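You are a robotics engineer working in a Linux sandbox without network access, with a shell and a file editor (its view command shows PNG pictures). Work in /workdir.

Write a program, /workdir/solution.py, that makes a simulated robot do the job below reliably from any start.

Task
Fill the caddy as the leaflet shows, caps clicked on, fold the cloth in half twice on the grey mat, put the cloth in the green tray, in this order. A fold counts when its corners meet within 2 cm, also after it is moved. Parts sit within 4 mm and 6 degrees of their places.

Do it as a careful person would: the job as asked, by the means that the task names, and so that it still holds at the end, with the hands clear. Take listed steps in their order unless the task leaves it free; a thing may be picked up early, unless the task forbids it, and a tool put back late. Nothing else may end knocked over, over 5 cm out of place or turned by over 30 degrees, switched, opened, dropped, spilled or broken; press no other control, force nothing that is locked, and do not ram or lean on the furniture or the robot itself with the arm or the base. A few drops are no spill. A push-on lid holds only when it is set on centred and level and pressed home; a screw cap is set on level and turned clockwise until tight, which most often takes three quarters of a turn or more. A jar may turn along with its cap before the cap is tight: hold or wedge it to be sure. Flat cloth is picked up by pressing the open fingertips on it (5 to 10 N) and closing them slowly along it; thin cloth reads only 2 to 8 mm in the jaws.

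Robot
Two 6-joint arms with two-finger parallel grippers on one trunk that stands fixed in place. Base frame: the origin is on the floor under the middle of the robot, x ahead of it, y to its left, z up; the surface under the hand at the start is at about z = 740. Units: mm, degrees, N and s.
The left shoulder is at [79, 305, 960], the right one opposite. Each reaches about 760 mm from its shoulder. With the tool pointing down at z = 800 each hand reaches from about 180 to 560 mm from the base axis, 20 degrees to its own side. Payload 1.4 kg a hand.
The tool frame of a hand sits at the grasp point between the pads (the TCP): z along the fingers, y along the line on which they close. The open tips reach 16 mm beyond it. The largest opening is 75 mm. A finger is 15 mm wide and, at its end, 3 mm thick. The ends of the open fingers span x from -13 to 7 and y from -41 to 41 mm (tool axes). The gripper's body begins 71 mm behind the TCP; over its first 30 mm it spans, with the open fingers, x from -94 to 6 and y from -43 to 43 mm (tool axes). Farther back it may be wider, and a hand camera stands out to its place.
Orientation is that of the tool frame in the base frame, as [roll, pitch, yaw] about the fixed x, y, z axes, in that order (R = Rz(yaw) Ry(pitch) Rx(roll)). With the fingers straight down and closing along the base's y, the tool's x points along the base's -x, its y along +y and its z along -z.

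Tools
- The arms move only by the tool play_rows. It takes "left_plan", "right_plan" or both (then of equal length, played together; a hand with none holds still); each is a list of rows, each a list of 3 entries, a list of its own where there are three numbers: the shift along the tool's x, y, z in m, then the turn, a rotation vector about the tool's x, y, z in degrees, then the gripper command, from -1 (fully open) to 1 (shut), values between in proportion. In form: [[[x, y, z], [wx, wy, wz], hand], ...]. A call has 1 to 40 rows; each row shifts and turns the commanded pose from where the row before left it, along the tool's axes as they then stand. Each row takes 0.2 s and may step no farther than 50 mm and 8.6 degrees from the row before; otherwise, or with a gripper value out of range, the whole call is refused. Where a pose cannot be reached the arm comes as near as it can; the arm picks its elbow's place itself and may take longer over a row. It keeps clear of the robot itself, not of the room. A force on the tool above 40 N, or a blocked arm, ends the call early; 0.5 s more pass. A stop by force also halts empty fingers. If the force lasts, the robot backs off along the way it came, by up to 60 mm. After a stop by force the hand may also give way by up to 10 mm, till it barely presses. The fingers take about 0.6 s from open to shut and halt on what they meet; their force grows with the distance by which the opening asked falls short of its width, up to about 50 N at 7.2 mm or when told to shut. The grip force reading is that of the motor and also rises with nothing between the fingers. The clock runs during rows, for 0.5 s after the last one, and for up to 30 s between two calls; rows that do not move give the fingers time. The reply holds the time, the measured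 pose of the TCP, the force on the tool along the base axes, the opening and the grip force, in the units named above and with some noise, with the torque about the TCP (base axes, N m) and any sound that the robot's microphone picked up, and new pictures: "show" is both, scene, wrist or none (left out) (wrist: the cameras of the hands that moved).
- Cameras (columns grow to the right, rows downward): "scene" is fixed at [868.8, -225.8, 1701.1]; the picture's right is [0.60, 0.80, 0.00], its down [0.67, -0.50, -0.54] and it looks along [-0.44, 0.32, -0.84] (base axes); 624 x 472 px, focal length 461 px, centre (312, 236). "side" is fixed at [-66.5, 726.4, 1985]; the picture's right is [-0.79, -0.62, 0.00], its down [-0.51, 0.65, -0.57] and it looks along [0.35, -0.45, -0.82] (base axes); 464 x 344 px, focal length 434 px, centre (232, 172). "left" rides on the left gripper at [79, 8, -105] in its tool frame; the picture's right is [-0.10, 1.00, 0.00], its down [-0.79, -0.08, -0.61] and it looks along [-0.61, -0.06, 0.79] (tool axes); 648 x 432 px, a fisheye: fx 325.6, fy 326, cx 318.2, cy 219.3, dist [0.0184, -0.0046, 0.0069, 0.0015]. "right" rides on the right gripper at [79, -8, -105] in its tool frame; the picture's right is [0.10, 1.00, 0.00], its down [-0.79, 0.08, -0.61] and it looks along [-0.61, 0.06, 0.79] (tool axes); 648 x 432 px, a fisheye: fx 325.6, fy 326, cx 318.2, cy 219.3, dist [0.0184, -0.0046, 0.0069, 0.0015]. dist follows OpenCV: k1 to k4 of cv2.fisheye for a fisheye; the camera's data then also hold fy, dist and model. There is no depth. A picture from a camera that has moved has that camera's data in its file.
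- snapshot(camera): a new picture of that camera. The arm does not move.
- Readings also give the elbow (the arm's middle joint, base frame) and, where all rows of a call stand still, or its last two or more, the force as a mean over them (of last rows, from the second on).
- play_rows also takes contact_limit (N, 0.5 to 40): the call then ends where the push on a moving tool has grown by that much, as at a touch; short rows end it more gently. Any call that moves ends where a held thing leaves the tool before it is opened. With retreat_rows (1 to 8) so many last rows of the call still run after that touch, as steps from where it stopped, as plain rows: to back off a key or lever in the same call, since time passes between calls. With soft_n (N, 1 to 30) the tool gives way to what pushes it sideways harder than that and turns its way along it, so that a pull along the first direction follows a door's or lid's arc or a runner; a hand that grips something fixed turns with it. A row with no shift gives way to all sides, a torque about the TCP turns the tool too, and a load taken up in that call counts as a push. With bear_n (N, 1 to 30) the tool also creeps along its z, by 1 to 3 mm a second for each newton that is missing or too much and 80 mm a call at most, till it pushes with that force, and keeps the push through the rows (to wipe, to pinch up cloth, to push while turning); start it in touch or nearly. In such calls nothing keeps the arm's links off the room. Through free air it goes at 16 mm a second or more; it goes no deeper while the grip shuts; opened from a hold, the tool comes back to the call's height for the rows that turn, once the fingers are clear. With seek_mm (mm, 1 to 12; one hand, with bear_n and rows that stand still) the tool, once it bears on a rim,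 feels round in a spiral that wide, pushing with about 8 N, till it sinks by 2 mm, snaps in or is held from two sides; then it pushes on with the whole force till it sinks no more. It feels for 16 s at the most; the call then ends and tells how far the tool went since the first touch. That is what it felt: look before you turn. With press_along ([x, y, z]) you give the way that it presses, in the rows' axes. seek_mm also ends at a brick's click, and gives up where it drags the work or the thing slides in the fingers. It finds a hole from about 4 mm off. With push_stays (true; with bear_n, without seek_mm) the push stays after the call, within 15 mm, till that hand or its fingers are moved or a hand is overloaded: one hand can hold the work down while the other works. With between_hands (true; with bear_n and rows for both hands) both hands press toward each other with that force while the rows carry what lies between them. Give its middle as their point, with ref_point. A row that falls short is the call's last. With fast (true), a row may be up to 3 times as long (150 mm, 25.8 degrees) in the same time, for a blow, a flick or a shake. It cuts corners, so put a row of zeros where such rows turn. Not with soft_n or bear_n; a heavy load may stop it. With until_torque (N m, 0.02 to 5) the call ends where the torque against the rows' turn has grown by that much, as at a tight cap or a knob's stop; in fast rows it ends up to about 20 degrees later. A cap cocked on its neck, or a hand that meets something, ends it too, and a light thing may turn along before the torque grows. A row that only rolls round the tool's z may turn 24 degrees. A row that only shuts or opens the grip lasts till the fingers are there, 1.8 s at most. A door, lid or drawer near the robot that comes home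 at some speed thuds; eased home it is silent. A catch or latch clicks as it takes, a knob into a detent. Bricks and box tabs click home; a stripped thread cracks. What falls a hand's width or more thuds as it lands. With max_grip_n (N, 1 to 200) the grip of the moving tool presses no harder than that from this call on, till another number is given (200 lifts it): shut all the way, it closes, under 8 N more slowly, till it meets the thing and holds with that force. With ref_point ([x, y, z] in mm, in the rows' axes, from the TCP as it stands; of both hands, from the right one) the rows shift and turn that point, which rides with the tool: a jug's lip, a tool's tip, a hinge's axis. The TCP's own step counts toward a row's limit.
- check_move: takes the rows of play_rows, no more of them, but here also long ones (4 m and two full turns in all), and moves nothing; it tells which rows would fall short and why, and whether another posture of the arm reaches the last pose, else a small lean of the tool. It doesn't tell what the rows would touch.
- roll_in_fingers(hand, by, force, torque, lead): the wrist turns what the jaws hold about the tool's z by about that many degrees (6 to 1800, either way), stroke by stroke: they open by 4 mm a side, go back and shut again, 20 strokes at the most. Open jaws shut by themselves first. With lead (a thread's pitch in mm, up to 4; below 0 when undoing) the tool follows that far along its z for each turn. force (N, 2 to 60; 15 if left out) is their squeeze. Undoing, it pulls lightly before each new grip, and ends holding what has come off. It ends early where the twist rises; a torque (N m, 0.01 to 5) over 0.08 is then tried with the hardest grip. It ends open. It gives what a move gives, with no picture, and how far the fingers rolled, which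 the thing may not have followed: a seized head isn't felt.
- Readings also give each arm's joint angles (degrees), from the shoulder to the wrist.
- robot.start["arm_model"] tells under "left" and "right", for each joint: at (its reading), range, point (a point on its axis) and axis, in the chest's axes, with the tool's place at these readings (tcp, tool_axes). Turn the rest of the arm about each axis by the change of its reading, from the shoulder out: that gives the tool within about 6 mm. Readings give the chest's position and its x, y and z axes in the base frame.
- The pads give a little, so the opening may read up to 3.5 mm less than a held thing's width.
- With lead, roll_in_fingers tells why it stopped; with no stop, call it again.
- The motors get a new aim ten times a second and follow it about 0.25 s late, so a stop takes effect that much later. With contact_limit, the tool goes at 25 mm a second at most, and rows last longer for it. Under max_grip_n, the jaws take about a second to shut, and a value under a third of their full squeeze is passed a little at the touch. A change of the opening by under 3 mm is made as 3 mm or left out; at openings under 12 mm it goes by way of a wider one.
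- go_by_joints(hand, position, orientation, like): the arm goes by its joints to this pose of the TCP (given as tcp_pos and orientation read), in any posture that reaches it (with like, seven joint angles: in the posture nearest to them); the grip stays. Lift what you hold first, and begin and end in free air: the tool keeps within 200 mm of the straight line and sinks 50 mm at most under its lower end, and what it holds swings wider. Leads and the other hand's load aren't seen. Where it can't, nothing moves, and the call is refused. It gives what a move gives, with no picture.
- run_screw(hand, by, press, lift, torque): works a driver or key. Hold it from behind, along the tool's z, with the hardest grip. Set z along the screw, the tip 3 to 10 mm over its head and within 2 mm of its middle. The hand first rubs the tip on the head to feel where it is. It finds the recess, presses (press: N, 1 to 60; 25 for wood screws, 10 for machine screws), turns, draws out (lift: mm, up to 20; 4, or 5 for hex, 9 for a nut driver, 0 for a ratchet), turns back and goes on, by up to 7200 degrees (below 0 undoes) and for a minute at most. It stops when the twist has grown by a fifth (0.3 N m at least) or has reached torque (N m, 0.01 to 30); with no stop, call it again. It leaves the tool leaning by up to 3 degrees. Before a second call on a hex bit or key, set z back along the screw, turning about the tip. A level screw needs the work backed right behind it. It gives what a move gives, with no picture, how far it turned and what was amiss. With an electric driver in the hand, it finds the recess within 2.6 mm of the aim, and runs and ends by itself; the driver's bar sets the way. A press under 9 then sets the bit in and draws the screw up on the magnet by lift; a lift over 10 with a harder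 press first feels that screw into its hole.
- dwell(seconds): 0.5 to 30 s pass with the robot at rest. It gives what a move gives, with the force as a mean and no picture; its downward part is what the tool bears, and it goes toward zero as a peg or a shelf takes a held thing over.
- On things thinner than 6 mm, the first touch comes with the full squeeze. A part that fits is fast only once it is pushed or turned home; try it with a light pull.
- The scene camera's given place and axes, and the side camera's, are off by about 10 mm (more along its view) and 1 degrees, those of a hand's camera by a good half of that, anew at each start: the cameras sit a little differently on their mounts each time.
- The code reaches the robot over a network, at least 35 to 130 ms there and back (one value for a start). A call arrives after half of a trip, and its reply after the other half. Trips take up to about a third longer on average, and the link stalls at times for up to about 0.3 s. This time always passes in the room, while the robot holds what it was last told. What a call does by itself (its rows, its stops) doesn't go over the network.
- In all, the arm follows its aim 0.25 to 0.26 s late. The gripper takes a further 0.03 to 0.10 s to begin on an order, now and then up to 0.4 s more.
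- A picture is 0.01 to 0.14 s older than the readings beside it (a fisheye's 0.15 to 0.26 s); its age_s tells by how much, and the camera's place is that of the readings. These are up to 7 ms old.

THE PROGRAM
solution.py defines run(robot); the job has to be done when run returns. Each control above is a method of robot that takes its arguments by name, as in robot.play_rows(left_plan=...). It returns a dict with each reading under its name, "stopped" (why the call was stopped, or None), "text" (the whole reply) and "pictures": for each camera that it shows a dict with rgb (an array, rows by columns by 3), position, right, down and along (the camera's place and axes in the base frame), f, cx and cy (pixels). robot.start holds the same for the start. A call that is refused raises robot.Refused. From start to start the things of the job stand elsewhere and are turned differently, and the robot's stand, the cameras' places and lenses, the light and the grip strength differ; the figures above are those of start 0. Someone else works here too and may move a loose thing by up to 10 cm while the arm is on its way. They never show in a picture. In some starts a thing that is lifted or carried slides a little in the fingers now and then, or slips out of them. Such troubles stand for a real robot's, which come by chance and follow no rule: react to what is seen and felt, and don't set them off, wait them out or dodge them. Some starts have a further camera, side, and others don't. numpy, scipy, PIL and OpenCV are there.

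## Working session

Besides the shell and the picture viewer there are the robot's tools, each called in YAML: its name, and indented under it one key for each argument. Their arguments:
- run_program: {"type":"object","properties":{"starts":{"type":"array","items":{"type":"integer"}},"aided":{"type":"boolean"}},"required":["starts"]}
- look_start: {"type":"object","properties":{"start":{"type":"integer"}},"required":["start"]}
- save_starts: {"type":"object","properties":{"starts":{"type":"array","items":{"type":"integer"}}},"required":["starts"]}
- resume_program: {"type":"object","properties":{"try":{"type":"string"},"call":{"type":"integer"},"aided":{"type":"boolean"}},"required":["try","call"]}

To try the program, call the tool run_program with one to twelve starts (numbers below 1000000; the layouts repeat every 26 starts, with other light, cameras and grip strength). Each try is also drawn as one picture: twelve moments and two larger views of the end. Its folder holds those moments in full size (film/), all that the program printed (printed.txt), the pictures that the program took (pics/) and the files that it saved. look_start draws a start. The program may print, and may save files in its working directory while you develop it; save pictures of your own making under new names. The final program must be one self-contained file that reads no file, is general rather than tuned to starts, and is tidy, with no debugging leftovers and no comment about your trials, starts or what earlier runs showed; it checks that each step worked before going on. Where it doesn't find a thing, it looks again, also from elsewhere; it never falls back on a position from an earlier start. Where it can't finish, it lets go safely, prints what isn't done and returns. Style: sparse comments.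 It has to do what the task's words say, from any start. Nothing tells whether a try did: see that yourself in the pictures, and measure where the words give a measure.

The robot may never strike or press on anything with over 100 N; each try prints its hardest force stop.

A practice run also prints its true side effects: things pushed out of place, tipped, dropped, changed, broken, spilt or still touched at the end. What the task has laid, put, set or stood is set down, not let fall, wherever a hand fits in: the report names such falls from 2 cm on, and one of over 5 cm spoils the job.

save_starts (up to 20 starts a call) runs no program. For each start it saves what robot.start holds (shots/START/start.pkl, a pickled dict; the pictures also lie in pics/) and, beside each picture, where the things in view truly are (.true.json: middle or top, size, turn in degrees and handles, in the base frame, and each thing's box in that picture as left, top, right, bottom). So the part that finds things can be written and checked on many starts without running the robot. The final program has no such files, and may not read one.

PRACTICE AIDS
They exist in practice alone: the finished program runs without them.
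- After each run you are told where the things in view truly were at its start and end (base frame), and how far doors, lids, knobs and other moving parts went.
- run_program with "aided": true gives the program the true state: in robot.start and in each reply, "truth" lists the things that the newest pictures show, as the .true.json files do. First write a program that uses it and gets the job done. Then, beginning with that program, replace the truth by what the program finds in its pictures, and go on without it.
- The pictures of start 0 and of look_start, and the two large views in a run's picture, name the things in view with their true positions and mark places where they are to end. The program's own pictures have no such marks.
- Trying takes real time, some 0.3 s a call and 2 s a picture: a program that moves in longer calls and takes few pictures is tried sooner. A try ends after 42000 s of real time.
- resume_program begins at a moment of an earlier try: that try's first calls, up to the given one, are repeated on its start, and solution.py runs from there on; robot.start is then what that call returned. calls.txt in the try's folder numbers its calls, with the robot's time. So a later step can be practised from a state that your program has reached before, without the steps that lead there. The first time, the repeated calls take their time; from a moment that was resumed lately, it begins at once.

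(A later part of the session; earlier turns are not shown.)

```bash
cd /workdir && grep -n "def unit" -A3 src/a_kin.py; grep -n "def flat" -A3 src/*.py; grep -n "RESTS" src/*.py | head; grep -n "^BOTTLE\|^ERASER\|^FLOOR\|^CAP \|^MARKER " -A2 src/f_things.py; grep -n "def seat" -A16 src/i_plan.py
```

```text
18:def unit(v):
19-    v = np.asarray(v, float)
20-    return v / np.maximum(np.linalg.norm(v, axis=-1, keepdims=True), 1e-12)
21-
src/b_shapes.py:39:def flat(x, y, z, yaw=0.):
src/b_shapes.py-40-    return Pose([x, y, z], rot(2, yaw))
src/b_shapes.py-41-
src/b_shapes.py-42-
--
src/m_cloth.py:374:    def flatten(self, corner, out):
src/m_cloth.py-375-        """Smooths the corners if they stand up or have parted, and evens them up."""
src/m_cloth.py-376-        edges = rot(2, np.array([45, -45])) @ out
src/m_cloth.py-377-        height, lag = self.tips(corner, edges)
src/i_plan.py:43:RESTS = {MARKER: [lying(-64, 0, 9, 0)], CAP: [lying(-20, 0, 10, 0)] * 2 + [Pose()], BOTTLE: [Pose()] * 2 + [lying(-58, 0, 19, 0)],
src/i_plan.py:140:        rests = RESTS[thing.shape]
src/i_plan.py:179:        if cost > 32 - 6 * thing.failures and takes and thing.shape in RESTS:
src/k_caddy.py:63:        seat = thing.shape in RESTS and self.seat(thing)
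src/k_caddy.py:81:                        self.put(arm, self.clearings(thing, self.seat(thing) if thing.shape in RESTS else None))
4:FLOOR, DECK, HOLE_DEPTH = 4., 20., 40.
5-POCKET, RING = np.array([-27., -20., FLOOR]), np.array([61., -20., FLOOR])
6-MARKER_LENGTH, CAP_LENGTH, CAP_SEAT = 128., 40., 100.
--
68:MARKER = Shape(np.r_[lathe([(0, 8.5), (21.5, 8.5)], ('free', 'white')), lathe([(79.5, 8.6), (99, 8.6)], ('white', None)),
69-                     lathe([(102, 7), (110, 7), (121, 3)], (None, None))],
70-               [rod(0, 100, 8.5), rod(100, 113, 7), rod(113, MARKER_LENGTH, 4)], np.r_[beads(0, 112, 9), beads(110, MARKER_LENGTH, 5)])
71:CAP = Shape(lathe([(.4, 10), (CAP_LENGTH - .4, 10)], ('free', 'free')), [rod(.4, CAP_LENGTH - .4, 10)], beads(0, CAP_LENGTH, 10))
72:BOTTLE = Shape(np.r_[lathe([(.7, 18.7), (74.5, 18.7), (87, 8.7)], ('free', None)), painted(rim(circle(0, 0, 88, 11.2), 9, -1) + np.diag(UP))],
73-               [rod(0, 77, 18.4), rod(77, 102, 11.1), rod(102, 117, 7)], np.r_[beads(0, 90, 18.25), beads(88, 117, 10)], 'coolness')
74:ERASER = Shape(brick(55, 22.4, 3.2, 30, 3), [box(-54.5, 54.5, -22.2, 22.2, 0, 30)],
75-               np.array([[x, y, 15.5, 15.5] for x in np.linspace(-42, 42, 6) for y in (-9, 9)]), 'pallor')
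76-CADDY = Shape(painted(np.concatenate([rim(circle(*hole, 9.5, 16), 9) for hole in HOLES.values()] + [
189:    def seat(self, thing):
190-        if thing.shape is MARKER:
191-            return Seat(self.caddy, [Pose(HOLES[thing.colour] - HOLE_DEPTH * UP)], HOLE_DEPTH)
192-        if thing.shape is CAP:
193-            return Seat(self.markers[INKS.index(thing.colour)], [Pose(CAP_SEAT * UP)], MARKER_LENGTH - CAP_SEAT)
194-        if thing.shape is BOTTLE:
195-            return Seat(self.caddy, [Pose(RING)], DECK - FLOOR)
196-        leans, heights = np.array([(lean, height) for lean in (0, 6, 11, 16, 22) for height in (0, 4, 8)]).T
197-        return Seat(self.caddy, [Pose(POCKET + (height + 22 * np.sin(np.radians(lean))) * UP, rot(0, lean))
198-                                 for lean, height in zip(leans, heights)], DECK - FLOOR, leans / 6 + heights / 4)
```

```bash
cd /workdir && cat > tmp/e.py <<'E'
from ed import *
sub('src/k_caddy.py', "thing.pose = Pose([*pose.p[:2], TABLE + 10], pose.R)", "thing.pose = flat(*pose.p[:2], TABLE, bearing(pose.R[:, 0]))")
sub('src/j_hands.py', "rays, far = R @ SIGHT, draw(farthest / 2, farthest)",
 "past_load = .55 * np.sign(draw(-1, 1))[:, None] if arm.held and near is None else 0\n            rays, far = unit(R @ SIGHT + past_load * R[:, :, 1]), draw(farthest / 2, farthest)")
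sub('src/j_hands.py', "if not self.refit(base, view):\n                    self.find(self.caddy)", "if not self.refit(base, view, least=.35 if thing.shape is ERASER else .5):\n                    self.find(self.caddy)")
sub('src/k_caddy.py', "norm(miss - 3 * leaning * UP) < 4.5", "norm(miss - 2.5 * (thing.shape is not MARKER) * UP) < 4.8")
E
PYTHONPATH=. python3 tmp/e.py; grep -a "seated?" runs/18[01]_*/out.txt | grep -a -E "bottle|eraser" | sed -E 's/ +/ /g' | cut -c1-150 | head -50
```

```text
runs/180_start117/out.txt: seated? [-2. -0.5 2.9] tilt 0.8 bottle 0.87 moved [-2.1 -0.5 2.9] err [-0.4 1.9 0.5] tilt 0
runs/180_start26/out.txt: seated? [-1.1 -1.6 1.3] tilt 1.4 bottle 0.94 moved [-1. -1.6 1.3] err [ 0.9 -0.4 -0.2] tilt 1
runs/180_start31/out.txt: seated? [ 1.4 -0.4 2.1] tilt 0.6 bottle 0.82 moved [ 1.4 -0.3 2.1] err [0.4 1.4 0.1] tilt 1
runs/180_start35/out.txt: seated? [0.1 1.6 0.9] tilt 0.7 bottle 0.87 moved [0.1 1.6 0.9] err [ 0.9 -1. -1.9] tilt 0
runs/181_start90/out.txt: seated? [0.5 0.2 1.1] tilt 2.1 eraser 1.00 moved [0.5 0.2 1.1] err [ 0.8 -0.3 -0.7] tilt 1
runs/181_start91/out.txt: seated? [0.7 0.9 1.9] tilt 0.7 eraser 1.00 moved [0.7 0.9 1.9] err [0.4 0.2 0.6] tilt 0
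runs/181_start91/out.txt: seated? [-0.4 -0.7 1.4] tilt 1.0 bottle 0.83 moved [-0.3 -0.7 1.4] err [0.6 0.2 0.2] tilt 0
runs/181_start91/out.txt: seated? [ 1.3 -0.1 3.2] tilt 1.6 eraser 1.00 moved [ 0.7 -1. 1.4] err [0.4 0.1 2.3] tilt 0
runs/181_start92/out.txt: seated? [0.3 1.6 1.8] tilt 3.2 eraser 0.98 moved [0.3 1.6 1.8] err [0.6 0.8 0.8] tilt 0
runs/181_start93/out.txt: seated? [ 0.4 -0.2 0.5] tilt 1.7 eraser 1.00 moved [ 0.4 -0.2 0.5] err [-0.1 1. 1.8] tilt 1
runs/181_start93/out.txt: seated? [ 2.8 0.4 -0.2] tilt 1.6 bottle 0.91 moved [ 2.8 0.4 -0.2] err [ 0.2 1.1 -1.5] tilt 1
runs/181_start93/out.txt: seated? [0.5 0.6 1.6] tilt 2.8 eraser 0.97 moved [0.1 0.8 1.1] err [0.9 1.1 0.7] tilt 1
runs/181_start94/out.txt: seated? [-0.6 -1.6 4. ] tilt 2.3 eraser 1.00 moved [-0.6 -1.6 4. ] err [-1.1 0.7 3.9] tilt 0
runs/181_start94/out.txt: seated? [-1.2 1.6 1.9] tilt 0.1 bottle 0.74 moved [-1.2 1.7 1.9] err [-2. 0.2 0.9] tilt 0
runs/181_start94/out.txt: seated? [-1.1 -0.3 5. ] tilt 3.5 eraser 1.00 moved [-0.5 1.3 1. ] err [-1.9 0. 3.7] tilt 0
runs/181_start95/out.txt: seated? [-0.2 0.6 1.1] tilt 0.8 eraser 1.00 moved [-0.2 0.6 1.1] err [0.5 1. 0.3] tilt 0
runs/181_start95/out.txt: seated? [0.5 1.5 1.4] tilt 0.8 bottle 0.84 moved [0.5 1.5 1.4] err [ 0. -0.8 0.3] tilt 0
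runs/181_start95/out.txt: seated? [-1.6 -1.5 3.7] tilt 4.5 eraser 1.00 moved [-1.4 -2.1 2.6] err [-0.5 0.8 3.1] tilt 0
runs/181_start96/out.txt: seated? [1.6 0.3 2.1] tilt 0.5 eraser 0.97 moved [1.6 0.3 2.1] err [-0.5 0.4 1.4] tilt 0
runs/181_start96/out.txt: seated? [ 2.7 -1.8 -0.3] tilt 0.2 bottle 0.94 moved [ 2.7 -1.8 -0.3] err [ 0.5 -0.3 -1.1] tilt 0
runs/181_start96/out.txt: seated? [2.4 0.2 2.1] tilt 2.9 eraser 0.95 moved [ 0.8 -0.1 -0.1] err [0.3 0.4 1.5] tilt 0
runs/181_start98/out.txt: seated? [-1. 0.9 6.5] tilt 2.7 eraser 0.98 moved [-1. 0.9 6.5] err [-2.1 1.2 5.1] tilt 0
runs/181_start98/out.txt: seated? [-0.2 2.2 2.6] tilt 1.3 bottle 0.87 moved [-0.3 2.2 2.6] err [-2. 1.7 0.5] tilt 0
runs/181_start98/out.txt: seated? [ 1.2 -0.2 3.1] tilt 1.8 eraser 1.00 moved [ 2.2 -1.1 -3.4] err [-0.6 -0.7 1.9] tilt 0
runs/181_start99/out.txt: seated? [1. 0.3 2.8] tilt 1.0 eraser 0.98 moved [1. 0.3 2.8] err [0.2 0.9 1.3] tilt 0
```

```bash
cd /workdir && ./var.sh none "[dict()]" dbg cdbg full && wc -l solution.py && cat src/l_pinch.py
```

```text
2769 solution.py
TIP = np.array([.75, 0, 16])
LEANS = range(-30, 61, 3)
HELD = 1.1
THICK = {1: 1.5, 2: 2.6, 4: 3.3}
PRESS = {1: (2, 8), 2: (1.5, 3.5), 4: (3.5, 10)}


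def fingertip(R):
    """The lowest point of the shut fingers, in the tool's axes."""
    return TIP + np.multiply.outer(np.clip(R[..., 2, 0] / .1, -1, 1), [-6.25, 0, 0])


def slant(tool):
    return float(np.degrees(np.arccos(-tool.R[2, 2])))


def within_reach(arm, tool):
    """The pose, tilted about the fingertips if the arm does not reach it otherwise."""
    tip = tool * Pose(TIP)
    tilts = np.outer(sorted(range(-20, 31, 2), key=abs), unit(np.cross(tip.p - SHOULDER[arm.side], UP)))
    tools = Pose(tip.p, turn(tilts) @ tip.R) * Pose(-TIP)
    return tools[int(np.argmax(arm.slack(arm.joints(tools)) > -3))]


def persist(move, *args, **options):
    """Goes on with a move during which the cloth may leave the fingers."""
    for _ in range(3):
        with suppress(Slipped):
            return move(*args, **options)


def level(spot, z=MAT):
    return np.r_[spot[:2], z]


def cloth_corner(views, rough, one, other, z, radius=40.):
    """Where the cloth's edges that face the two directions meet near a spot; None if that is out of sight."""
    grid = Map(rough[0] - 2 * radius, rough[0] + 2 * radius, rough[1] - 2 * radius, rough[1] + 2 * radius, 1.)
    layers = tint(grid.layers(views, z), 'cloth')
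    blue = cv2.morphologyEx(np.uint8(cv2.GaussianBlur(np.float32(consensus(layers)), (0, 0), .8) > .5), cv2.MORPH_OPEN, np.ones((3, 3), np.uint8))
    _, labels, stats, _ = cv2.connectedComponentsWithStats(blue)
    if stats[1:, 4].max(initial=0) < 500:
        return None
    points = grid.spots(z)[labels == 1 + stats[1:, 4].argmax()]
    tip = points[(points @ (one + other)).argmax()]
    near = points[norm(points - tip) < 20] - tip
    corner = tip + one * np.percentile(near @ one, 99.5) + other * np.percentile(near @ other, 99.5)
    unseen = np.isnan(layers).all(0)[norm(grid.xy - corner[:2]) < 5]
    return None if unseen.any() or norm((corner - rough)[:2]) > radius else level(corner)


def top_corner(view, rough, out, radius):
    """The tip of the pack's top layer near a corner that points a way, by the shade along its edges; None if it is not seen."""
    grid = Map(-80, 25, -80, 25, .5)
    spots = rough + grid.spots(8) @ rot(2, 45 - bearing(out))
    colour, seen = sample(view.colour, view.pixels(spots)), view.sees(spots)
    shade, blue = np.log(colour.sum(-1) + .05), cv2.GaussianBlur(np.float32(tint(colour, 'cloth')), (0, 0), 1.5)
    grain = np.abs(cv2.GaussianBlur(shade, (0, 0), 2) - cv2.GaussianBlur(shade, (0, 0), 4))[(blue > .9) & seen]
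    shade /= np.clip(np.median(np.r_[grain, 0]) / .0065, 1, 1.8)
    offsets = Map(-36, 36.1, -36, 36.1, .5).xy
    smear = lambda image, weight: cv2.filter2D(np.float32(image), -1, np.float32(share(weight)))

    def edge(across, along):
        band = lambda image, at: smear(image, np.exp(-((across - at) / .8) ** 2 - (along / 4) ** 2)[50:-50, 50:-50])
        step = band(shade, -1.2) - band(shade, 1.2) - .3 * (band(shade, -4) - band(shade, 4))
        on_cloth = band(blue, 2.5) ** 2
        sure = (np.clip((step - .012) / .04, 0, 1) * on_cloth + .45 * (1 - on_cloth)) * band(blue, -2) ** 2 * (band(seen, 0) > .99)
        return smear(sure, np.exp(-(across / .6) ** 2 + along / 25) * (along < 0))

    one, other = (np.max([edge(*np.moveaxis(axes @ rot(2, angle)[:2, :2], -1, 0)) for angle in range(-21, 22, 3)], 0) for axes in (offsets, offsets[..., ::-1]))
    score = (2 * np.sqrt(np.abs(one * other)) - .001 * grid.xy.sum(-1)) * (norm(grid.xy + radius / 4) < radius)
    return level(spots.reshape(-1, 3)[score.argmax()], rough[2]) if score.max() > .6 else None


def blueness(view, spots):
    """The share of the spots in sight that have the cloth's colour."""
    seen = view.sees(spots)
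    return float(np.sum(tint(sample(view.colour, view.pixels(spots)), 'cloth') * seen) / max(seen.sum(), 1))


class Pincher(Filler):
    """Picks up, carries and smooths cloth."""

    def tip(self, arm):
        return (arm.tool() * Pose(TIP)).p

    def off_mat(self, spot):
        return np.abs(self.mat.inv().carry(spot[None])[0, :2]).max() - MAT_HALF

    def ground(self, spot):
        return MAT if self.off_mat(spot) < 4 else TABLE

    def posture(self, arm, spot, way, facing, leans=LEANS, pitch=0., width=40., also=(), twists=(0,), apart=True, skip=(), lean=0.):
        """A pose that brings the fingertips to a spot, closing along the way, tilted and twisted as little as reach and room allow.

        The same axes must also serve at the given shifts from the spot."""
        leaned, pitched, twisted = np.array(list(product(leans, range(-39, 64, 3), twists)), float).T
        R = turn(np.outer(twisted, UP)) @ turn(np.outer(-leaned, np.cross(UP, way))) @ aim(bearing(way) + 90 * facing, pitched)
        tools = Pose(spot - R @ TIP + 6.25 * np.abs(R[:, 2, :1]) * UP, R)
        cost = (leaned - lean) ** 2 + .4 * (pitched - pitch) ** 2 + .5 * twisted ** 2 + (twisted / 6.5) ** 4
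        joints = [arm.joints(tools.shifted(shift)) for shift in [0 * UP, *also]]
        good = np.nonzero(np.all([arm.slack(q) >= 4 for q in joints], 0))[0]
        good = good[np.argsort(cost[good])][:800]
        for q in joints * bool(len(good)):
            balls = arm.balls(q[good], width)
            height = np.where(balls[..., 3] > 0, balls[..., 2] - balls[..., 3] - MAT - 15, np.inf).min(-1)
            room = np.minimum(gap(self.obstacles(arm, skip)[1:], balls, 15), height + 5)
            if apart:
                room = np.minimum(room, gap(self.other(arm).solids(), balls, 55) - 40)
            cost[good] += np.where(room > 4, 3 * (15 - room) ** 2, np.inf)
        if np.isinf(cost[good].min(initial=np.inf)):
            raise Stuck('the cloth is out of reach')
        return tools[good[cost[good].argmin()]]

    def carry(self, vias, step=15., width=None, free=True):
        """Takes each arm straight from pose to pose, all in step, while the fingers may open to a width."""
        paths, last = {arm: [] for arm in vias}, {arm: arm.tool() for arm in vias}
        for goals in zip(*([within_reach(arm, tool) for tool in tools] for arm, tools in vias.items())):
            n = int(max(max(norm(goal.p - last[arm].p) / step, norm(turn_of(last[arm].R.T @ goal.R)) / 5) for arm, goal in zip(vias, goals))) + 1
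            for arm, goal in zip(vias, goals):
                path = arm.joints(last[arm].toward(goal, np.arange(n + 1) / n))
                good = np.nonzero(arm.slack(path) > -3)[0]
                if not len(good):
                    raise Stuck('the cloth is out of reach')
                paths[arm] += list(resample(path[good], np.interp(np.arange(1, n + 1), good, np.arange(len(good)))))
                last[arm] = goal
        if width is None:
            self.follow({arm: np.array(path) for arm, path in paths.items()}, free)
        else:
            self.play({arm: arm.orders(path) for arm, path in paths.items()}, [arm.grip] + [jaw(opening) for opening in np.linspace(max(arm.opening, 13), width, len(paths[arm]) - 1)])

    def touch(self, arm, tool, force, point=None):
        """Lowers the fingertips to a pose and presses with them."""
        point = fingertip(tool.R) if point is None else point
        self.carry({arm: [tool.shifted(12 * UP)]}, 20)
        self.settle(arm, tool.p + tool.R @ point + 10 * UP, point, 1.2)
        self.nudge(arm, -11 * UP, point, free=False)
        self.play({arm: np.linspace(arm.order, self.bearing_on(arm, force, point), 4)[1:]})

    def sideways(self, arm, shift):
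        """The change of the motor orders that shifts the fingertips a little."""
        return np.r_[np.linalg.solve(arm.levers(fingertip(arm.tool().R))[:, :3], shift), 0, 0, 0]

    def astride(self, arm, edge, way, facing, depth, layers):
        """The pose and opening with one fingertip outside an edge, clear of the mat's rim, and the other so deep on the cloth."""
        out = min(range(6, 23, 4), key=lambda out: -4 < self.off_mat(edge - out * way) < 10)
        outer, inner, width = self.ground(edge - out * way), self.ground(edge + depth * way) + THICK[layers], depth + out
        spot = level(edge + way * (depth - out) / 2, (outer + inner) / 2)
        tool = self.posture(arm, spot, way, facing, [np.degrees((inner - outer) / width)], width=width, also=[40 * UP, way * width / 2])
        return tool.shifted(level(tool.R[:, 0], 0) * np.clip(25 * tool.R[2, 0], K('side', -9), 4.5)), width

    def rise(self, arm, height=35.):
        goal = self.tip(arm) + height * UP
        for _ in range(3):
            with suppress(Halted):
                return self.nudge(arm, goal - self.tip(arm), TIP, 3)

    def hover(self, arm, tool, width):
        self.grip(arm, width, max_grip_n=200)
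        self.travel(arm, arm.joints(tool.shifted(40 * UP)))

    def watch(self, arm, spot, offset=200 * UP):
        """A picture of a spot from about so far off, past the open fingers."""
        draw = lambda low, high: self.chance.uniform(low, high, 4000)
        R = turn(np.degrees(np.arccos(unit(offset)[2])) * unit(np.cross(UP, offset))) @ aim(draw(-180, 180), draw(-40, 5), draw(-22, 22))
        offsets = -norm(offset) * R @ SIGHT
        q = arm.joints(Pose(spot + offsets - R @ arm.mount.p, R))
        cost, good = norm((q - arm.q) * EFFORT) / 6 + norm(offsets - offset), np.nonzero(arm.slack(q) > 5)[0]
        good = good[np.argsort(cost[good])][:300]
        if len(good):
            balls = arm.balls(q[good], OPEN)
            good = good[(gap(self.obstacles(arm), balls) > 12) & (gap(self.other(arm).solids(), balls, 50) > 40)]
        if not len(good):
            raise Stuck('no camera can be brought over the cloth')
        self.travel(arm, q[good[0]])
        self.grip(arm, OPEN)
        return self.look(arm)

    def drag(self, arm, goal):
        """Slides fingertips that bear on the cloth."""
        for _ in range(3):
            miss = level(goal - self.tip(arm), 0)
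            if norm(miss) > 2.5:
                self.play({arm: arm.order + np.outer([.33, .67, 1], self.sideways(arm, miss))})

    def pat(self, arm, spot, out, force=3.5, shift=0 * UP):
        """Presses the shut fingers on the cloth, and slides its top layer along."""
        tool = self.posture(arm, spot, np.cross(UP, out), -1, [0], 8, 0, [40 * UP, shift], (0, -8, 8, -16, 16))
        self.hover(arm, tool, 0)
        self.touch(arm, tool, -force * UP)
        for goal in np.linspace(self.tip(arm), self.tip(arm) + shift, int(norm(shift) / 20) + 2)[1:]:
            self.drag(arm, goal)
        self.relax(arm)
        self.rise(arm)

    def scoop(self, arm, tool, way, layers):
        """The inner finger holds the cloth down while the outer one sweeps the edge up against it; tells whether that caught it.

        The hand's lean keeps the outer finger on the ground, also up the mat's edge."""
        self.touch(arm, tool, PRESS[layers] @ np.array([way, -UP]))
        self.fingers(arm, way)  # dev
        widths, tool = np.r_[np.linspace(arm.opening, 13, int(arm.opening / 5)), 0, 0, 0], arm.tool()
        pin = self.tip(arm) + way * arm.opening / 2
        drops = [self.ground(pin) + THICK[layers] - self.ground(pin - (width - 6 * (width < widths[0])) * way) for width in widths]
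        leans = np.degrees(drops / np.maximum(widths, 16) - drops[0] / widths[0]).clip(max=90 * (layers > 1 or drops[0] > THICK[1] + 1))
        tools = Pose(pin - np.outer(widths / 2, way), turn(np.outer(leans, np.cross(way, UP))) @ tool.R) * Pose(-TIP)
        changes = arm.joints(tools) - arm.joints(tool)
        if not np.isfinite(changes).all():
            changes = np.outer((widths[0] - widths) / 2, self.sideways(arm, way))
        with suppress(Slipped):
            self.play({arm: arm.order + changes[1:]}, [arm.grip] + [jaw(width) for width in widths[1:-1]])
        self.fingers(arm, way)  # dev
        return self.clinch(arm)

    def straddle(self, arm, tool, force):
        """Both fingers slide over the ground and gather what lies between them; tells whether they hold it."""
        self.touch(arm, tool, -7 * UP)
        self.play({arm: np.linspace(arm.order, self.bearing_on(arm, -force * UP, fingertip(tool.R)), 3)[1:]})
        self.fingers(arm, tool.R[:, 1])  # dev
        widths = np.r_[np.linspace(arm.opening, 13, int(arm.opening / 6))[1:], 0, 0]
        with suppress(Slipped):
            self.play({arm: [arm.order] * len(widths)}, [jaw(width) for width in widths])
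        self.fingers(arm, tool.R[:, 1])  # dev
        return self.clinch(arm)

    def clinch(self, arm):
        """Sees that the fingers are shut, and stops pressing down; tells whether they hold cloth."""
        if arm.opening > 5:
            self.grip(arm, 0)
        arm.grasp = self.tip(arm)
        with suppress(Slipped):
            self.relax(arm)
        return HELD < arm.opening < 9
```

```bash
cd /workdir && cat src/m_cloth.py
```

```text
SIDE = 308.
HAND = {'left': 1, 'right': -1}
PEEL = [(-178, 80, 50, 40), (-130, 98, 52, 5), (-66, 68, 46, -35), (-20, 20, 26, -45)]
TWO_PLIES = 1.85
WALL = Pose([-99.5, 0, 14])


class Folder(Pincher):
    """Folds the cloth and puts it into the tray."""

    def near_corners(self):
        """The left and the right corner of the edge that faces the robot."""
        views, (x, y, _) = [], self.mat.p
        for arm in self.arms * 3:
            views += self.tour(arm, self.on_mat(-80, 60 * HAND[arm.side]), 4)
            with suppress(Stuck):
                outline, cut = cloth_outline(views, Map(x - 260, x + 300, y - 320, y + 320, 2), MAT + 2)
                corners = corners_of(outline)
                left, right = map(level, np.roll(corners, -np.argmax(corners @ [-1, 1]), 0)[:2])
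                if not cut.any() and abs(norm(left - right) - SIDE) < 25:
                    self.park(arm)
                    return {self.left: left, self.right: right}
        raise Stuck('the cloth was not found lying open')

    def draw_in(self, corners):
        """Slides the cloth till its left corner lies clear of the mat's rim and within easy reach; tells whether it had to."""
        corner, left = corners[self.left], unit(corners[self.left] - corners[self.right])
        x, y, _ = (self.mat.inv() * Pose(corner)).p
        beyond = norm((corner - SHOULDER['left'])[:2]) - 505
        shift = self.on_mat(max(x, K('inx', -155)), max(y, min(y + beyond, 165))) - corner
        if norm(shift) < 20:
            return False
        spot = corner + K('iny', 130) * np.cross(left, UP) - 35 * left + THICK[1] * UP
        arm = min(self.arms, key=lambda arm: norm(spot - SHOULDER[arm.side]))
        self.pat(arm, spot, heading(0), K('inf', 3.5), shift)
        self.tell('drawn%.0f,%.0f' % tuple(shift[:2]), None, self.look(arm))  # dev
        self.park(arm)
        return True

    def holding(self, arm, spot, way, pitch=0., also=(), lean=0.):
        """The pose that brings the held cloth to a spot."""
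        pose = lambda shifts: self.posture(arm, spot, way, arm.facing, range(-60, 61, 3), pitch, 10, shifts, range(-40, 41, 10), False, lean=lean)
        with suppress(Stuck):
            return pose(also)
        return pose(())

    def pick(self, arm, corner, edges, depth, layers, facings):
        """Looks at a corner, whose edges face two ways, and scoops it up; returns its place and whether it is held."""
        def place():
            options = []
            for twist, facing in product(range(-40, 41, 8), facings):
                with suppress(Stuck):
                    way = rot(2, twist) @ -unit(sum(edges))
                    tool, width = self.astride(arm, corner, way, facing, depth, layers)
                    options.append((slant(tool) ** 2 + .7 * (layers * twist) ** 2 + 500 * (facing != facings[0]), facing, tool, way, width))
            if not options:
                raise Stuck('the cloth is out of reach')
            _, arm.facing, *stance = min(options, key=lambda option: option[0])
            return stance

        for aside in (0, 30, 0, -30, 0):
            tool, _, width = place()
            with suppress(Stuck):
                self.hover(arm, tool.shifted(abs(aside) * UP - aside * level(tool.R[:, 0], 0)), width)
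            view = self.look(arm)
            seen = cloth_corner([view], corner, *edges, self.ground(corner) + 2 * layers - 1, 60)
            self.tell('end ' + arm.side, seen, view)  # dev
            if seen is not None:
                miss = seen - corner
                corner = seen if layers == 1 else corner + miss * min(.4, 4 / max(norm(miss), 1))
                if not aside and (layers > 1 or norm(miss) < 15):
                    break
        facings = [arm.facing]
        tool, way, width = place()
        if jaw(width) != arm.grip:
            self.grip(arm, width)
        return corner, way, self.scoop(arm, tool, way, layers)

    def unroll(self, hinges, layers):
        """Sets the held pleats down, each at a spot and facing a way; the front finger lets go, and the rear one combs and presses them flat."""
        low, wide = 4 + 3 * layers, 42
        tools = {arm: self.holding(arm, spot + low * UP, way, also=[(norm(self.insets[arm]) + 6 + 4 * layers) * way], lean=K('lean', 6)) for arm, (spot, way) in hinges.items()}
        rears = {arm: TIP - [0, np.copysign(wide / 2, tools[arm].R[:, 1] @ way), 0] for arm, (_, way) in hinges.items()}

        def poses(short, *ups):
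            return {arm: [(tools[arm] * Pose(TIP - rears[arm])).shifted(max(norm(self.insets[arm]) - short, 0) * way + up * UP) for up in ups]
                    for arm, (_, way) in hinges.items()}

        persist(self.carry, {arm: [tool] for arm, tool in tools.items()}, free=False)
        for arm, tool in tools.items():
            persist(self.settle, arm, (tool * Pose(TIP)).p, TIP, 1.5, 2)
        self.tell('laid%.0f' % slant(tool)); self.rear('laid', hinges)  # dev
        comb = K('comb', 1) if layers > 1 else -2
        persist(self.play, {arm: [arm.order] for arm in hinges}, [jaw(13)])
        persist(self.carry, poses(np.inf, comb, comb), 6, wide)
        for arm, (tool,) in poses(np.inf, comb).items():
            self.settle(arm, (tool * Pose(rears[arm])).p, rears[arm], 1.5, 1)
        self.rear('open', hinges)  # dev
        for short in K('combs', (12,)) if layers > 1 else K('comb1', (19, 12)):
            self.carry(poses(short, comb, comb, 1 - low), 5, free=False)
            self.play({arm: np.linspace(arm.order, self.bearing_on(arm, -K('iron', 1.5) * UP, rears[arm]), 4)[1:] for arm in hinges})
            self.rear('iron', hinges)  # dev
            self.carry(poses(short, 3, 3), 5, free=False)
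        for arm in hinges:
            self.rise(arm)
        self.rear('up', hinges, layers > 1)  # dev

    def facings(self, arm, edge):
        """The ways round in which a hand may take its corner to lay it at an edge."""
        hand = arm.facing = HAND[arm.side]
        with suppress(Stuck):
            if slant(self.holding(arm, (edge * Pose([0, hand * SIDE / 2, 7])).p, edge.R @ heading(45 * hand))) < 25:
                return -hand, hand
        return [-hand]

    def take_corners(self, corners, edge):
        """Each hand takes a near corner and they pull the edge between them taut."""
        axes = rot(2, bearing(corners[self.left] - corners[self.right]) - 90)
        (ahead, left, _), insets = axes.T, {}
        for more in (0, 2, 4, 6, 12, 20):
            for arm in [arm for arm in self.arms if arm not in insets]:
                hand = HAND[arm.side]
                corners[arm], _, held = self.pick(arm, corners[arm], (-ahead, hand * left), K('h', 30.5) - 1.5 * hand + more, 1, self.facings(arm, edge))
                if held:
                    insets[arm] = level(arm.grasp - corners[arm], 0) @ axes
                else:
                    self.rise(arm)
            if len(insets) == 2:
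                down = {arm: arm.tool() for arm in self.arms}
                with suppress(Slipped):
                    self.carry({arm: [down[arm].shifted(30 * UP + HAND[arm.side] * left * shift) for shift in (0, 12)] for arm in self.arms}, free=False)
                log('   insets', *[v[:2].round() for v in insets.values()], 'span %.0f' % ((self.tip(self.left) - self.tip(self.right)) @ left))  # dev
                insets = {arm: inset for arm, inset in insets.items() if arm.opening > HELD + .15}
                if len(insets) == 2:
                    self.insets, self.span = insets, norm(self.tip(self.left) - self.tip(self.right))
                    return
                self.carry({arm: [down[arm].shifted((3 if arm in insets else 30) * UP)] for arm in self.arms})
        raise Stuck('a corner of the cloth could not be picked up')

    def site(self):
        """Where the cloth's far edge is to lie, and the arm that then best reaches both its ends."""
        options = []
        for arm, x, y, yaw in product(self.arms, (15, 0, -15, -30), (-8, 7, 22), (0, -10, 10)):
            edge = self.mat * flat(x, y, 0, yaw)
            left, right = edge.carry(np.array([[0, SIDE / 2, 0], [0, -SIDE / 2, 0]]))
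            tilt = lambda arm, spot, yaw, facing, *leans: slant(self.posture(arm, spot, edge.R @ heading(yaw), facing, *leans, width=60, twists=(-15, 0, 15)))
            cost = (x / 6) ** 4 + .3 * (y - 7) ** 2 + 2 * yaw ** 2 + 4 * max(445 - min(left[0], right[0]), 0) ** 2 + .7 * max(right[0] - 520, 0) ** 2
            with suppress(Stuck):
                if all(cost < option[0] for option in options):
                    tilts = np.array([tilt(self.left, left + 20 * heading(60), 45, -1), 2.5 * tilt(arm, left, -135, 1, [0]), tilt(arm, right, -45, 1)])
                    options.append((cost + tilts @ tilts, edge, arm))
        return min(options, key=lambda option: option[0], default=(0, self.mat, self.left))[1:]

    def far_corners(self, corners, radius):
        left = unit(corners[self.left] - corners[self.right])
        for arm in self.arms:
            view = self.look(arm)
            seen = cloth_corner([view], corners[arm], np.cross(left, UP), HAND[arm.side] * left, MAT + 1, radius)
            self.tell('far ' + arm.side, seen, view)  # dev
            corners[arm] = corners[arm] if seen is None else seen
        log('  at', *(self.mat.inv().carry(np.array(list(corners.values())))[:, :2].round()))  # dev
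        return Pose(sum(corners.values()) / 2, rot(2, bearing(corners[self.left] - corners[self.right]) - 90))

    def stretched(self, edge, back, up, yaw):
        """Where each hand holds its corner, and the way it faces, so far back and up from where the held edge is to lie."""
        middle = sum(self.insets.values())[1] / 2 - K('bias', 4)
        return {arm: ((edge * Pose([-back - self.insets[arm][0], middle + HAND[arm.side] * self.span / 2, up])).p,
                      edge.R @ heading(HAND[arm.side] * yaw)) for arm in self.arms}

    def spread(self, edge, *vias):
        self.carry({arm: [self.holding(arm, *self.stretched(edge, *via)[arm]) for via in vias] for arm in self.arms}, 12, free=False)

    def fold_once(self):
        """Both hands take the near corners, draw the cloth to the near part of the mat and lay them on the far ones."""
        self.fixtures[0] = box(-2000, 2000, -2000, 2000, 0, TABLE + 22)
        goal, self.peeler = self.site()
        log('   site', (self.mat.inv() * goal).p[:2], round(bearing(goal.R[:, 0])), self.peeler.side)  # dev
        corners = self.near_corners()
        self.take_corners(self.near_corners() if self.draw_in(corners) else corners, goal)
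        goal = goal * flat(-5, 6, 0, 5)
        corners = {arm: (goal * Pose([20, HAND[arm.side] * SIDE / 2, 0])).p for arm in self.arms}
        self.spread(goal, (50, 235, 0))
        miss = (goal.inv() * self.far_corners(corners, 70)).p
        self.spread(goal * flat(-np.clip(miss[0], 10, 70), -np.clip(miss[1], -30, 30), 0), (50, 235, 0), (105, 165, 0))
        self.spread(self.far_corners(corners, 70), (135, 130, 10), (65, 62, 32))
        edge = self.far_corners(corners, 40)
        self.spread(edge, (20, 22, 45))
        self.unroll(self.stretched(edge, K('short', 4), 0, 45), 1)
        self.ends = corners
        self.tell('opened')  # dev
        ahead, left, _ = edge.R.T
        self.even_up(self.right, corners[self.right], (ahead, -left), 3, 6.5, 1, np.outer(left, left))
        top, _ = self.even_up(self.peeler, corners[self.left], (ahead, left), 11, K('close1', 8), 1)
        self.excess = np.clip(top + 11, 0, 8)

    def fold_again(self):
        """One hand peels the left end over: first toward the crease, which flips the end, then out to the right corners."""
        arm, corner, target = self.peeler, self.ends[self.left], self.ends[self.right]
        across = unit(target - corner)
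        ahead = np.cross(UP, across)
        self.park(self.other(arm))
        for depth in K('deep', (35, 39, 46)):
            corner, way, held = self.pick(arm, corner, (ahead, -across), depth, 2, [1])
            down = arm.tool()
            persist(self.carry, {arm: [down.shifted(22 * UP + 5 * way), self.holding(arm, level(arm.grasp + 42 * way, MAT + 38), way)]}, 12)
            view = self.look(arm)
            self.tell('raised', None, view)  # dev
            if held and not self.left_behind(view, corner + 25 * way, way):
                break
            persist(self.carry, {arm: [down.shifted(22 * UP + 9 * way), down.shifted(2 * UP + 6 * way)]}, 8, free=False)
            persist(self.carry, {arm: [down.shifted(4 * UP + way * (6 - depth / 2))]}, 5, depth)
            self.rise(arm)
            self.excess = min(self.excess + 4, 8)
        else:
            raise Stuck('the two left corners could not be picked up')
        inset = self.insets[arm] = level(arm.grasp - corner, 0)
        out = unit(ahead + across)
        hinge = target + (inset @ ahead + K('hx', -2)) * ahead - (inset @ across - K('hy', 0)) * across
        hinge -= out * (self.excess + np.interp(slant(self.holding(arm, hinge + 10 * UP, out)), [5, 15, 45], K('hu', [4, 8, 15])))
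        log('   inset %.0f %.0f excess %.0f' % (inset @ ahead, inset @ across, self.excess))  # dev
        self.carry({arm: [self.holding(arm, hinge + on * across - back * ahead + up * UP, rot(2, -yaw) @ across) for on, back, up, yaw in K('peel', PEEL)]}, K('step', 12))
        self.unroll({arm: (hinge, out)}, 2)
        tips = self.even_up(self.right, target, (ahead, across), K('in2', -1) + self.excess / 2, K('close', 6), 3)
        self.stack = target + np.clip(np.mean(tips), -4, 1.5) * out, (ahead, across)

    def even_up(self, arm, corner, edges, inset, leeway, below, ways=np.eye(3)):
        """Slides the top layer till its tip lies so far inside the corner of the layers below.

        Returns how far beyond that corner the top layer and the outermost one then reach."""
        out, tips = unit(sum(edges)), (-inset, 0)
        self.park(self.other(arm))
        with suppress(Stuck):
            for tries_left in range(K('slides', 1) + below, -1, -1):
                view = self.watch(arm, corner - 15 * out)
                outmost, top = cloth_corner([view], corner, *edges, corner[2] + 3), top_corner(view, corner, out, 14 + 6 * below)
                self.tell('above', None, view); C = self.corners(); lo, hi = (2, 3) if norm(C[0] - C[1]) < 150 else (3, 0) if norm(C[3] - corner) < 100 else (2, 1)  # dev
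                uv = lambda p: None if p is None else (np.array([out, np.cross(UP, out)]) @ (p - C[lo])).round()  # dev
                log('    c%d%d' % (lo, hi), uv(corner), 'outmost', uv(outmost), 'top', uv(top), uv(C[hi])); top = level(C[hi], corner[2]) if K('truth', 0) else top  # dev
                outmost = corner if outmost is None else level(outmost, corner[2])
                if below == 1 and max(edges @ (outmost - corner)) > 3.5:
                    top = outmost
                if top is None:
                    break
                tips = ([top, outmost] - corner) @ out
                spare = max(tips[1] - 6, 0) * (norm(outmost - top) > 8)
                shift = ways @ (corner + np.clip(tips[0], -inset - spare, -inset) * out - top)
                if norm(shift) < leeway or not tries_left:
                    break
                self.pat(arm, top - 28 * out + 4 * UP, out, K('fs', 1.), shift * min(1, 18 / norm(shift)))
        return tips

    def left_behind(self, view, corner, inward, share=.5):
        """Tells whether a picture still shows cloth where a corner lay."""
        spots = corner + np.concatenate([depth * rot(2, np.arange(-30, 31, 10)) @ unit(inward) for depth in (12, 15, 18)])
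        log('   blue %.2f' % blueness(view, spots), view.sees(spots).sum())  # dev
        return blueness(view, spots) > share

    def tray_place(self):
        return flat(*self.tray.pose.p[:2], TABLE, (bearing(self.tray.pose.R[:, 0]) + 45) % 90 - 45)

    def tray_grip(self, place, goal):
        """The poses in which the right hand holds the tray's near wall before and after it has slid, and turned as far as may be."""
        arm, options, shift = self.right, [], goal.p - place.p
        for facing in (1, -1):
            with suppress(Stuck):
                tool = self.posture(arm, (place * WALL).p, place.R[:, 0], facing, also=[40 * UP, 1.1 * shift, shift + 40 * UP], width=26, skip=[self.tray])
                for part in (1, .5, 0):
                    end = Pose(goal.p, rot(2, part * bearing(goal.R[:, 0] @ place.R)) @ place.R) * place.inv() * tool
                    options += [(slant(tool) - 60 * part - 5 * facing, tool, end)] * bool(arm.slack(arm.joints(end)) > 2)
        if not options:
            raise Stuck('the tray is out of reach')
        return min(options, key=lambda option: option[0])[1:]

    def shift_tray(self, goal):
        arm = self.right
        for attempt in range(5):
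            self.park(self.left)
            place = self.tray_place()
            if norm(goal.p - place.p) < 22 + 2 * attempt and abs(bearing(goal.R[:, 0] @ place.R)) < 11 + 3 * attempt:
                return
            tool, end = self.tray_grip(place, goal)
            self.grip(arm, 26)
            self.travel(arm, arm.joints(tool * Pose(-35 * UP)))
            self.settle(arm, (tool * Pose(TIP - 30 * UP)).p, TIP, 2)
            with suppress(Halted):
                self.glide(arm, tool, 10)
                self.grip(arm, 0, 6, max_grip_n=12)
                self.glide(arm, end, 8, False)
            self.tray.pose = (end * tool.inv() * self.tray.pose).shifted(level(self.tip(arm) - (end * Pose(TIP)).p, 0))
            self.grip(arm, 26)
            self.glide(arm, arm.tool() * Pose(-40 * UP))
            self.find(self.tray)
            log('   tray tilt %.0f' % slant(tool), (self.tray_place().p - goal.p)[:2].round(), '%.0f -> %.0f (%.0f)' % tuple(bearing(p.R[:, 0]) for p in (place, self.tray_place(), goal)))  # dev
        raise Stuck('the tray could not be slid along')

    def dock(self, corner):
        """A place for the tray beside the mat, within reach and with its diagonal toward the pack."""
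        y = self.on_mat(0, -322)[1]
        easy, utmost = SHOULDER['right'][0] + np.sqrt(np.square([490, 512]) - (y - SHOULDER['right'][1]) ** 2)
        x = np.clip(self.tray.pose.p[0], min(corner[0] + 70, easy), np.clip(corner[0] + 70, easy, utmost))
        return flat(x, y, TABLE, np.clip(.4 * (bearing([x, y] - corner[:2]) + 45), -14, 0))

    def trailing(self, spot, way, vias):
        """Poses, so far back and up from a spot, in which the right hand holds the corners along the slope of the pack behind them."""
        return [self.holding(self.right, spot - back * way + up * UP, np.cross(UP, way), pitch=K('pitch', 27) + up * K('slope', .25)) for back, up in vias]

    def all_lifted(self, corner, edges):
        """The left camera looks under the lifted corners for one that has stayed."""
        out, stayed = unit(sum(edges)), False
        with suppress(Stuck):
            view = self.watch(self.left, corner, 130 * edges[0] - 310 * edges[1] + 250 * UP)
            self.tell('lifted', None, view)  # dev
            stayed = self.left_behind(view, corner - 3 * out, rot(2, -12) @ -out, .8)
        self.park(self.left)
        return not stayed

    def nip(self, corner, edges):
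        """The right hand takes the very tips of the corners between its fingers, which twists them but leaves no crease."""
        arm, out = self.right, unit(sum(edges))
        arm.facing = -1
        grip = lambda spot, width: self.posture(arm, spot, np.cross(UP, out), -1, [0], K('pitch', 27), width, [40 * UP], (0, -8, 8, -16, 16))
        for depth, force in zip(K('d', (6, 9, 12, 16)), K('fn', (3.5, 6, 8, 8))):
            self.hover(arm, grip(corner - depth * out, 70), 70)
            view = self.look(arm)
            outmost = cloth_corner([view], corner, *edges, MAT + 5)
            self.tell('stack', [corner] + [outmost] * (outmost is not None), view)  # dev
            outmost = corner if outmost is None else outmost
            spot = corner - depth * out
            width = np.clip(26 + 2.83 * max(edges @ (outmost - spot)), 50, 72)
            self.grip(arm, width)
            if self.straddle(arm, grip(spot, width), force) and (arm.opening > TWO_PLIES or depth > 8):
                self.tell('gripped')  # dev
                gripped, down, lift = arm.opening, arm.tool(), self.trailing(level(self.tip(arm)), out, K('lift', [(0, 20), (6, 45), (20, 70)]))
                with suppress(Slipped):
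                    self.carry({arm: lift}, 8)
                    if arm.opening > HELD and (2.55 > arm.opening > gripped - .4 or self.all_lifted(corner, edges)):
                        return
                    self.carry({arm: lift[::-1] + [down.shifted(2 * UP)]}, 8, free=False)
            self.carry({arm: [arm.tool()] * 4}, 5, 45)
            self.rise(arm)
        raise Stuck('the corners of the pack could not be picked up')

    def tow(self):
        """Draws the pack low over the rim into the tray, so that the upper layers ride along, and lets go."""
        arm, start, tray = self.right, level(self.tip(self.right), TABLE + 4), self.tray_place()
        way = tray.R @ heading(-45)
        skew = bearing(tray.p + 112 * way - start) - bearing(way)
        spot = level(tray.p + K('corner', 110) * rot(2, np.clip(skew / 4, -3, 3)) @ way, TABLE + 4)
        last, high = rot(2, -skew / 3) @ way, K('high', 75)
        first = spot - 105 * last - start
        log('   drape skew %.0f' % skew, 'tilt %.0f' % slant(self.trailing(spot, way, [(0, 7)])[0]))  # dev
        self.carry({arm: self.trailing(start, unit(first), [(-25, high), (20 - norm(first), high)])
                    + self.trailing(spot, last, [(85, high - 15), (30, 35)]) + self.trailing(spot, way, [(0, 7), (0, K('drop', -2))])}, 12, free=False)
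        self.turned = rot(2, bearing(way) + skew / 4 + 45)  # dev
        self.tell('down')  # dev
        self.grip(arm, 28)
        spot = level(self.tip(arm), TABLE + 4)
        self.carry({arm: self.trailing(spot, way, [(0, 22), (0, 57)])})
        self.tell('freed')  # dev
        return spot, way

    def tips(self, corner, edges):
        """How high the corners stand, and how far the top one lies from the outermost; from two pictures."""
        out = unit(sum(edges))
        views = [self.watch(self.right, corner, offset) for offset in (170 * (UP - out), 200 * UP)]
        aslant, above = [cloth_corner([view], corner + 20 * out, *edges, corner[2], 70) for view in views]
        self.tell('aslant', None, views[0])  # dev
        if above is None:
            raise Stuck('the corners were not seen')
        aslant, top = corner + 60 * out if aslant is None else aslant, top_corner(views[1], corner, out, 32)
        slopes = [(tip - view.pose.p) @ out / (view.pose.p - corner)[2] for tip, view in zip((aslant, above), views)]
        return (above - aslant) @ out / (slopes[1] - slopes[0]), 0 * UP if top is None else level(top - above, 0)

    def flatten(self, corner, out):
        """Smooths the corners if they stand up or have parted, and evens them up."""
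        edges = rot(2, np.array([45, -45])) @ out
        height, lag = self.tips(corner, edges)
        log('    height %.0f lag %.0f %.0f' % (height, norm(lag), lag @ out), (self.corners()[[2, 1, 0, 3], 2] - corner[2]).round())  # dev
        if height > K('stand', 18):
            self.pat(self.right, corner - K('patat', 2) * out + 3 * UP, out, K('patf', 2.5))
            self.tell('patted')  # dev
            height, lag = self.tips(corner, edges)
            log('    height %.0f lag %.0f %.0f' % (height, norm(lag), lag @ out), (self.corners()[[2, 1, 0, 3], 2] - corner[2]).round())  # dev
        if norm(lag) > 12:
            self.even_up(self.right, corner, edges, K('in3', 2), K('close3', 7), 3)

    def stow(self):
        """The right hand draws the tray within reach, tows the pack into it and slides it back."""
        corner, edges = self.stack
        self.find(self.tray)
        home = self.tray_place()
        self.shift_tray(self.dock(corner))
        self.nip(corner, edges)
        corner, out = self.tow()
        with suppress(Stuck):
            self.flatten(corner, out)
        self.shift_tray(home)
        if blueness(self.find(self.tray), self.tray.pose.carry(circle(0, 0, 8, 45))) < .8:
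            raise Stuck('the cloth does not lie in the tray')
```

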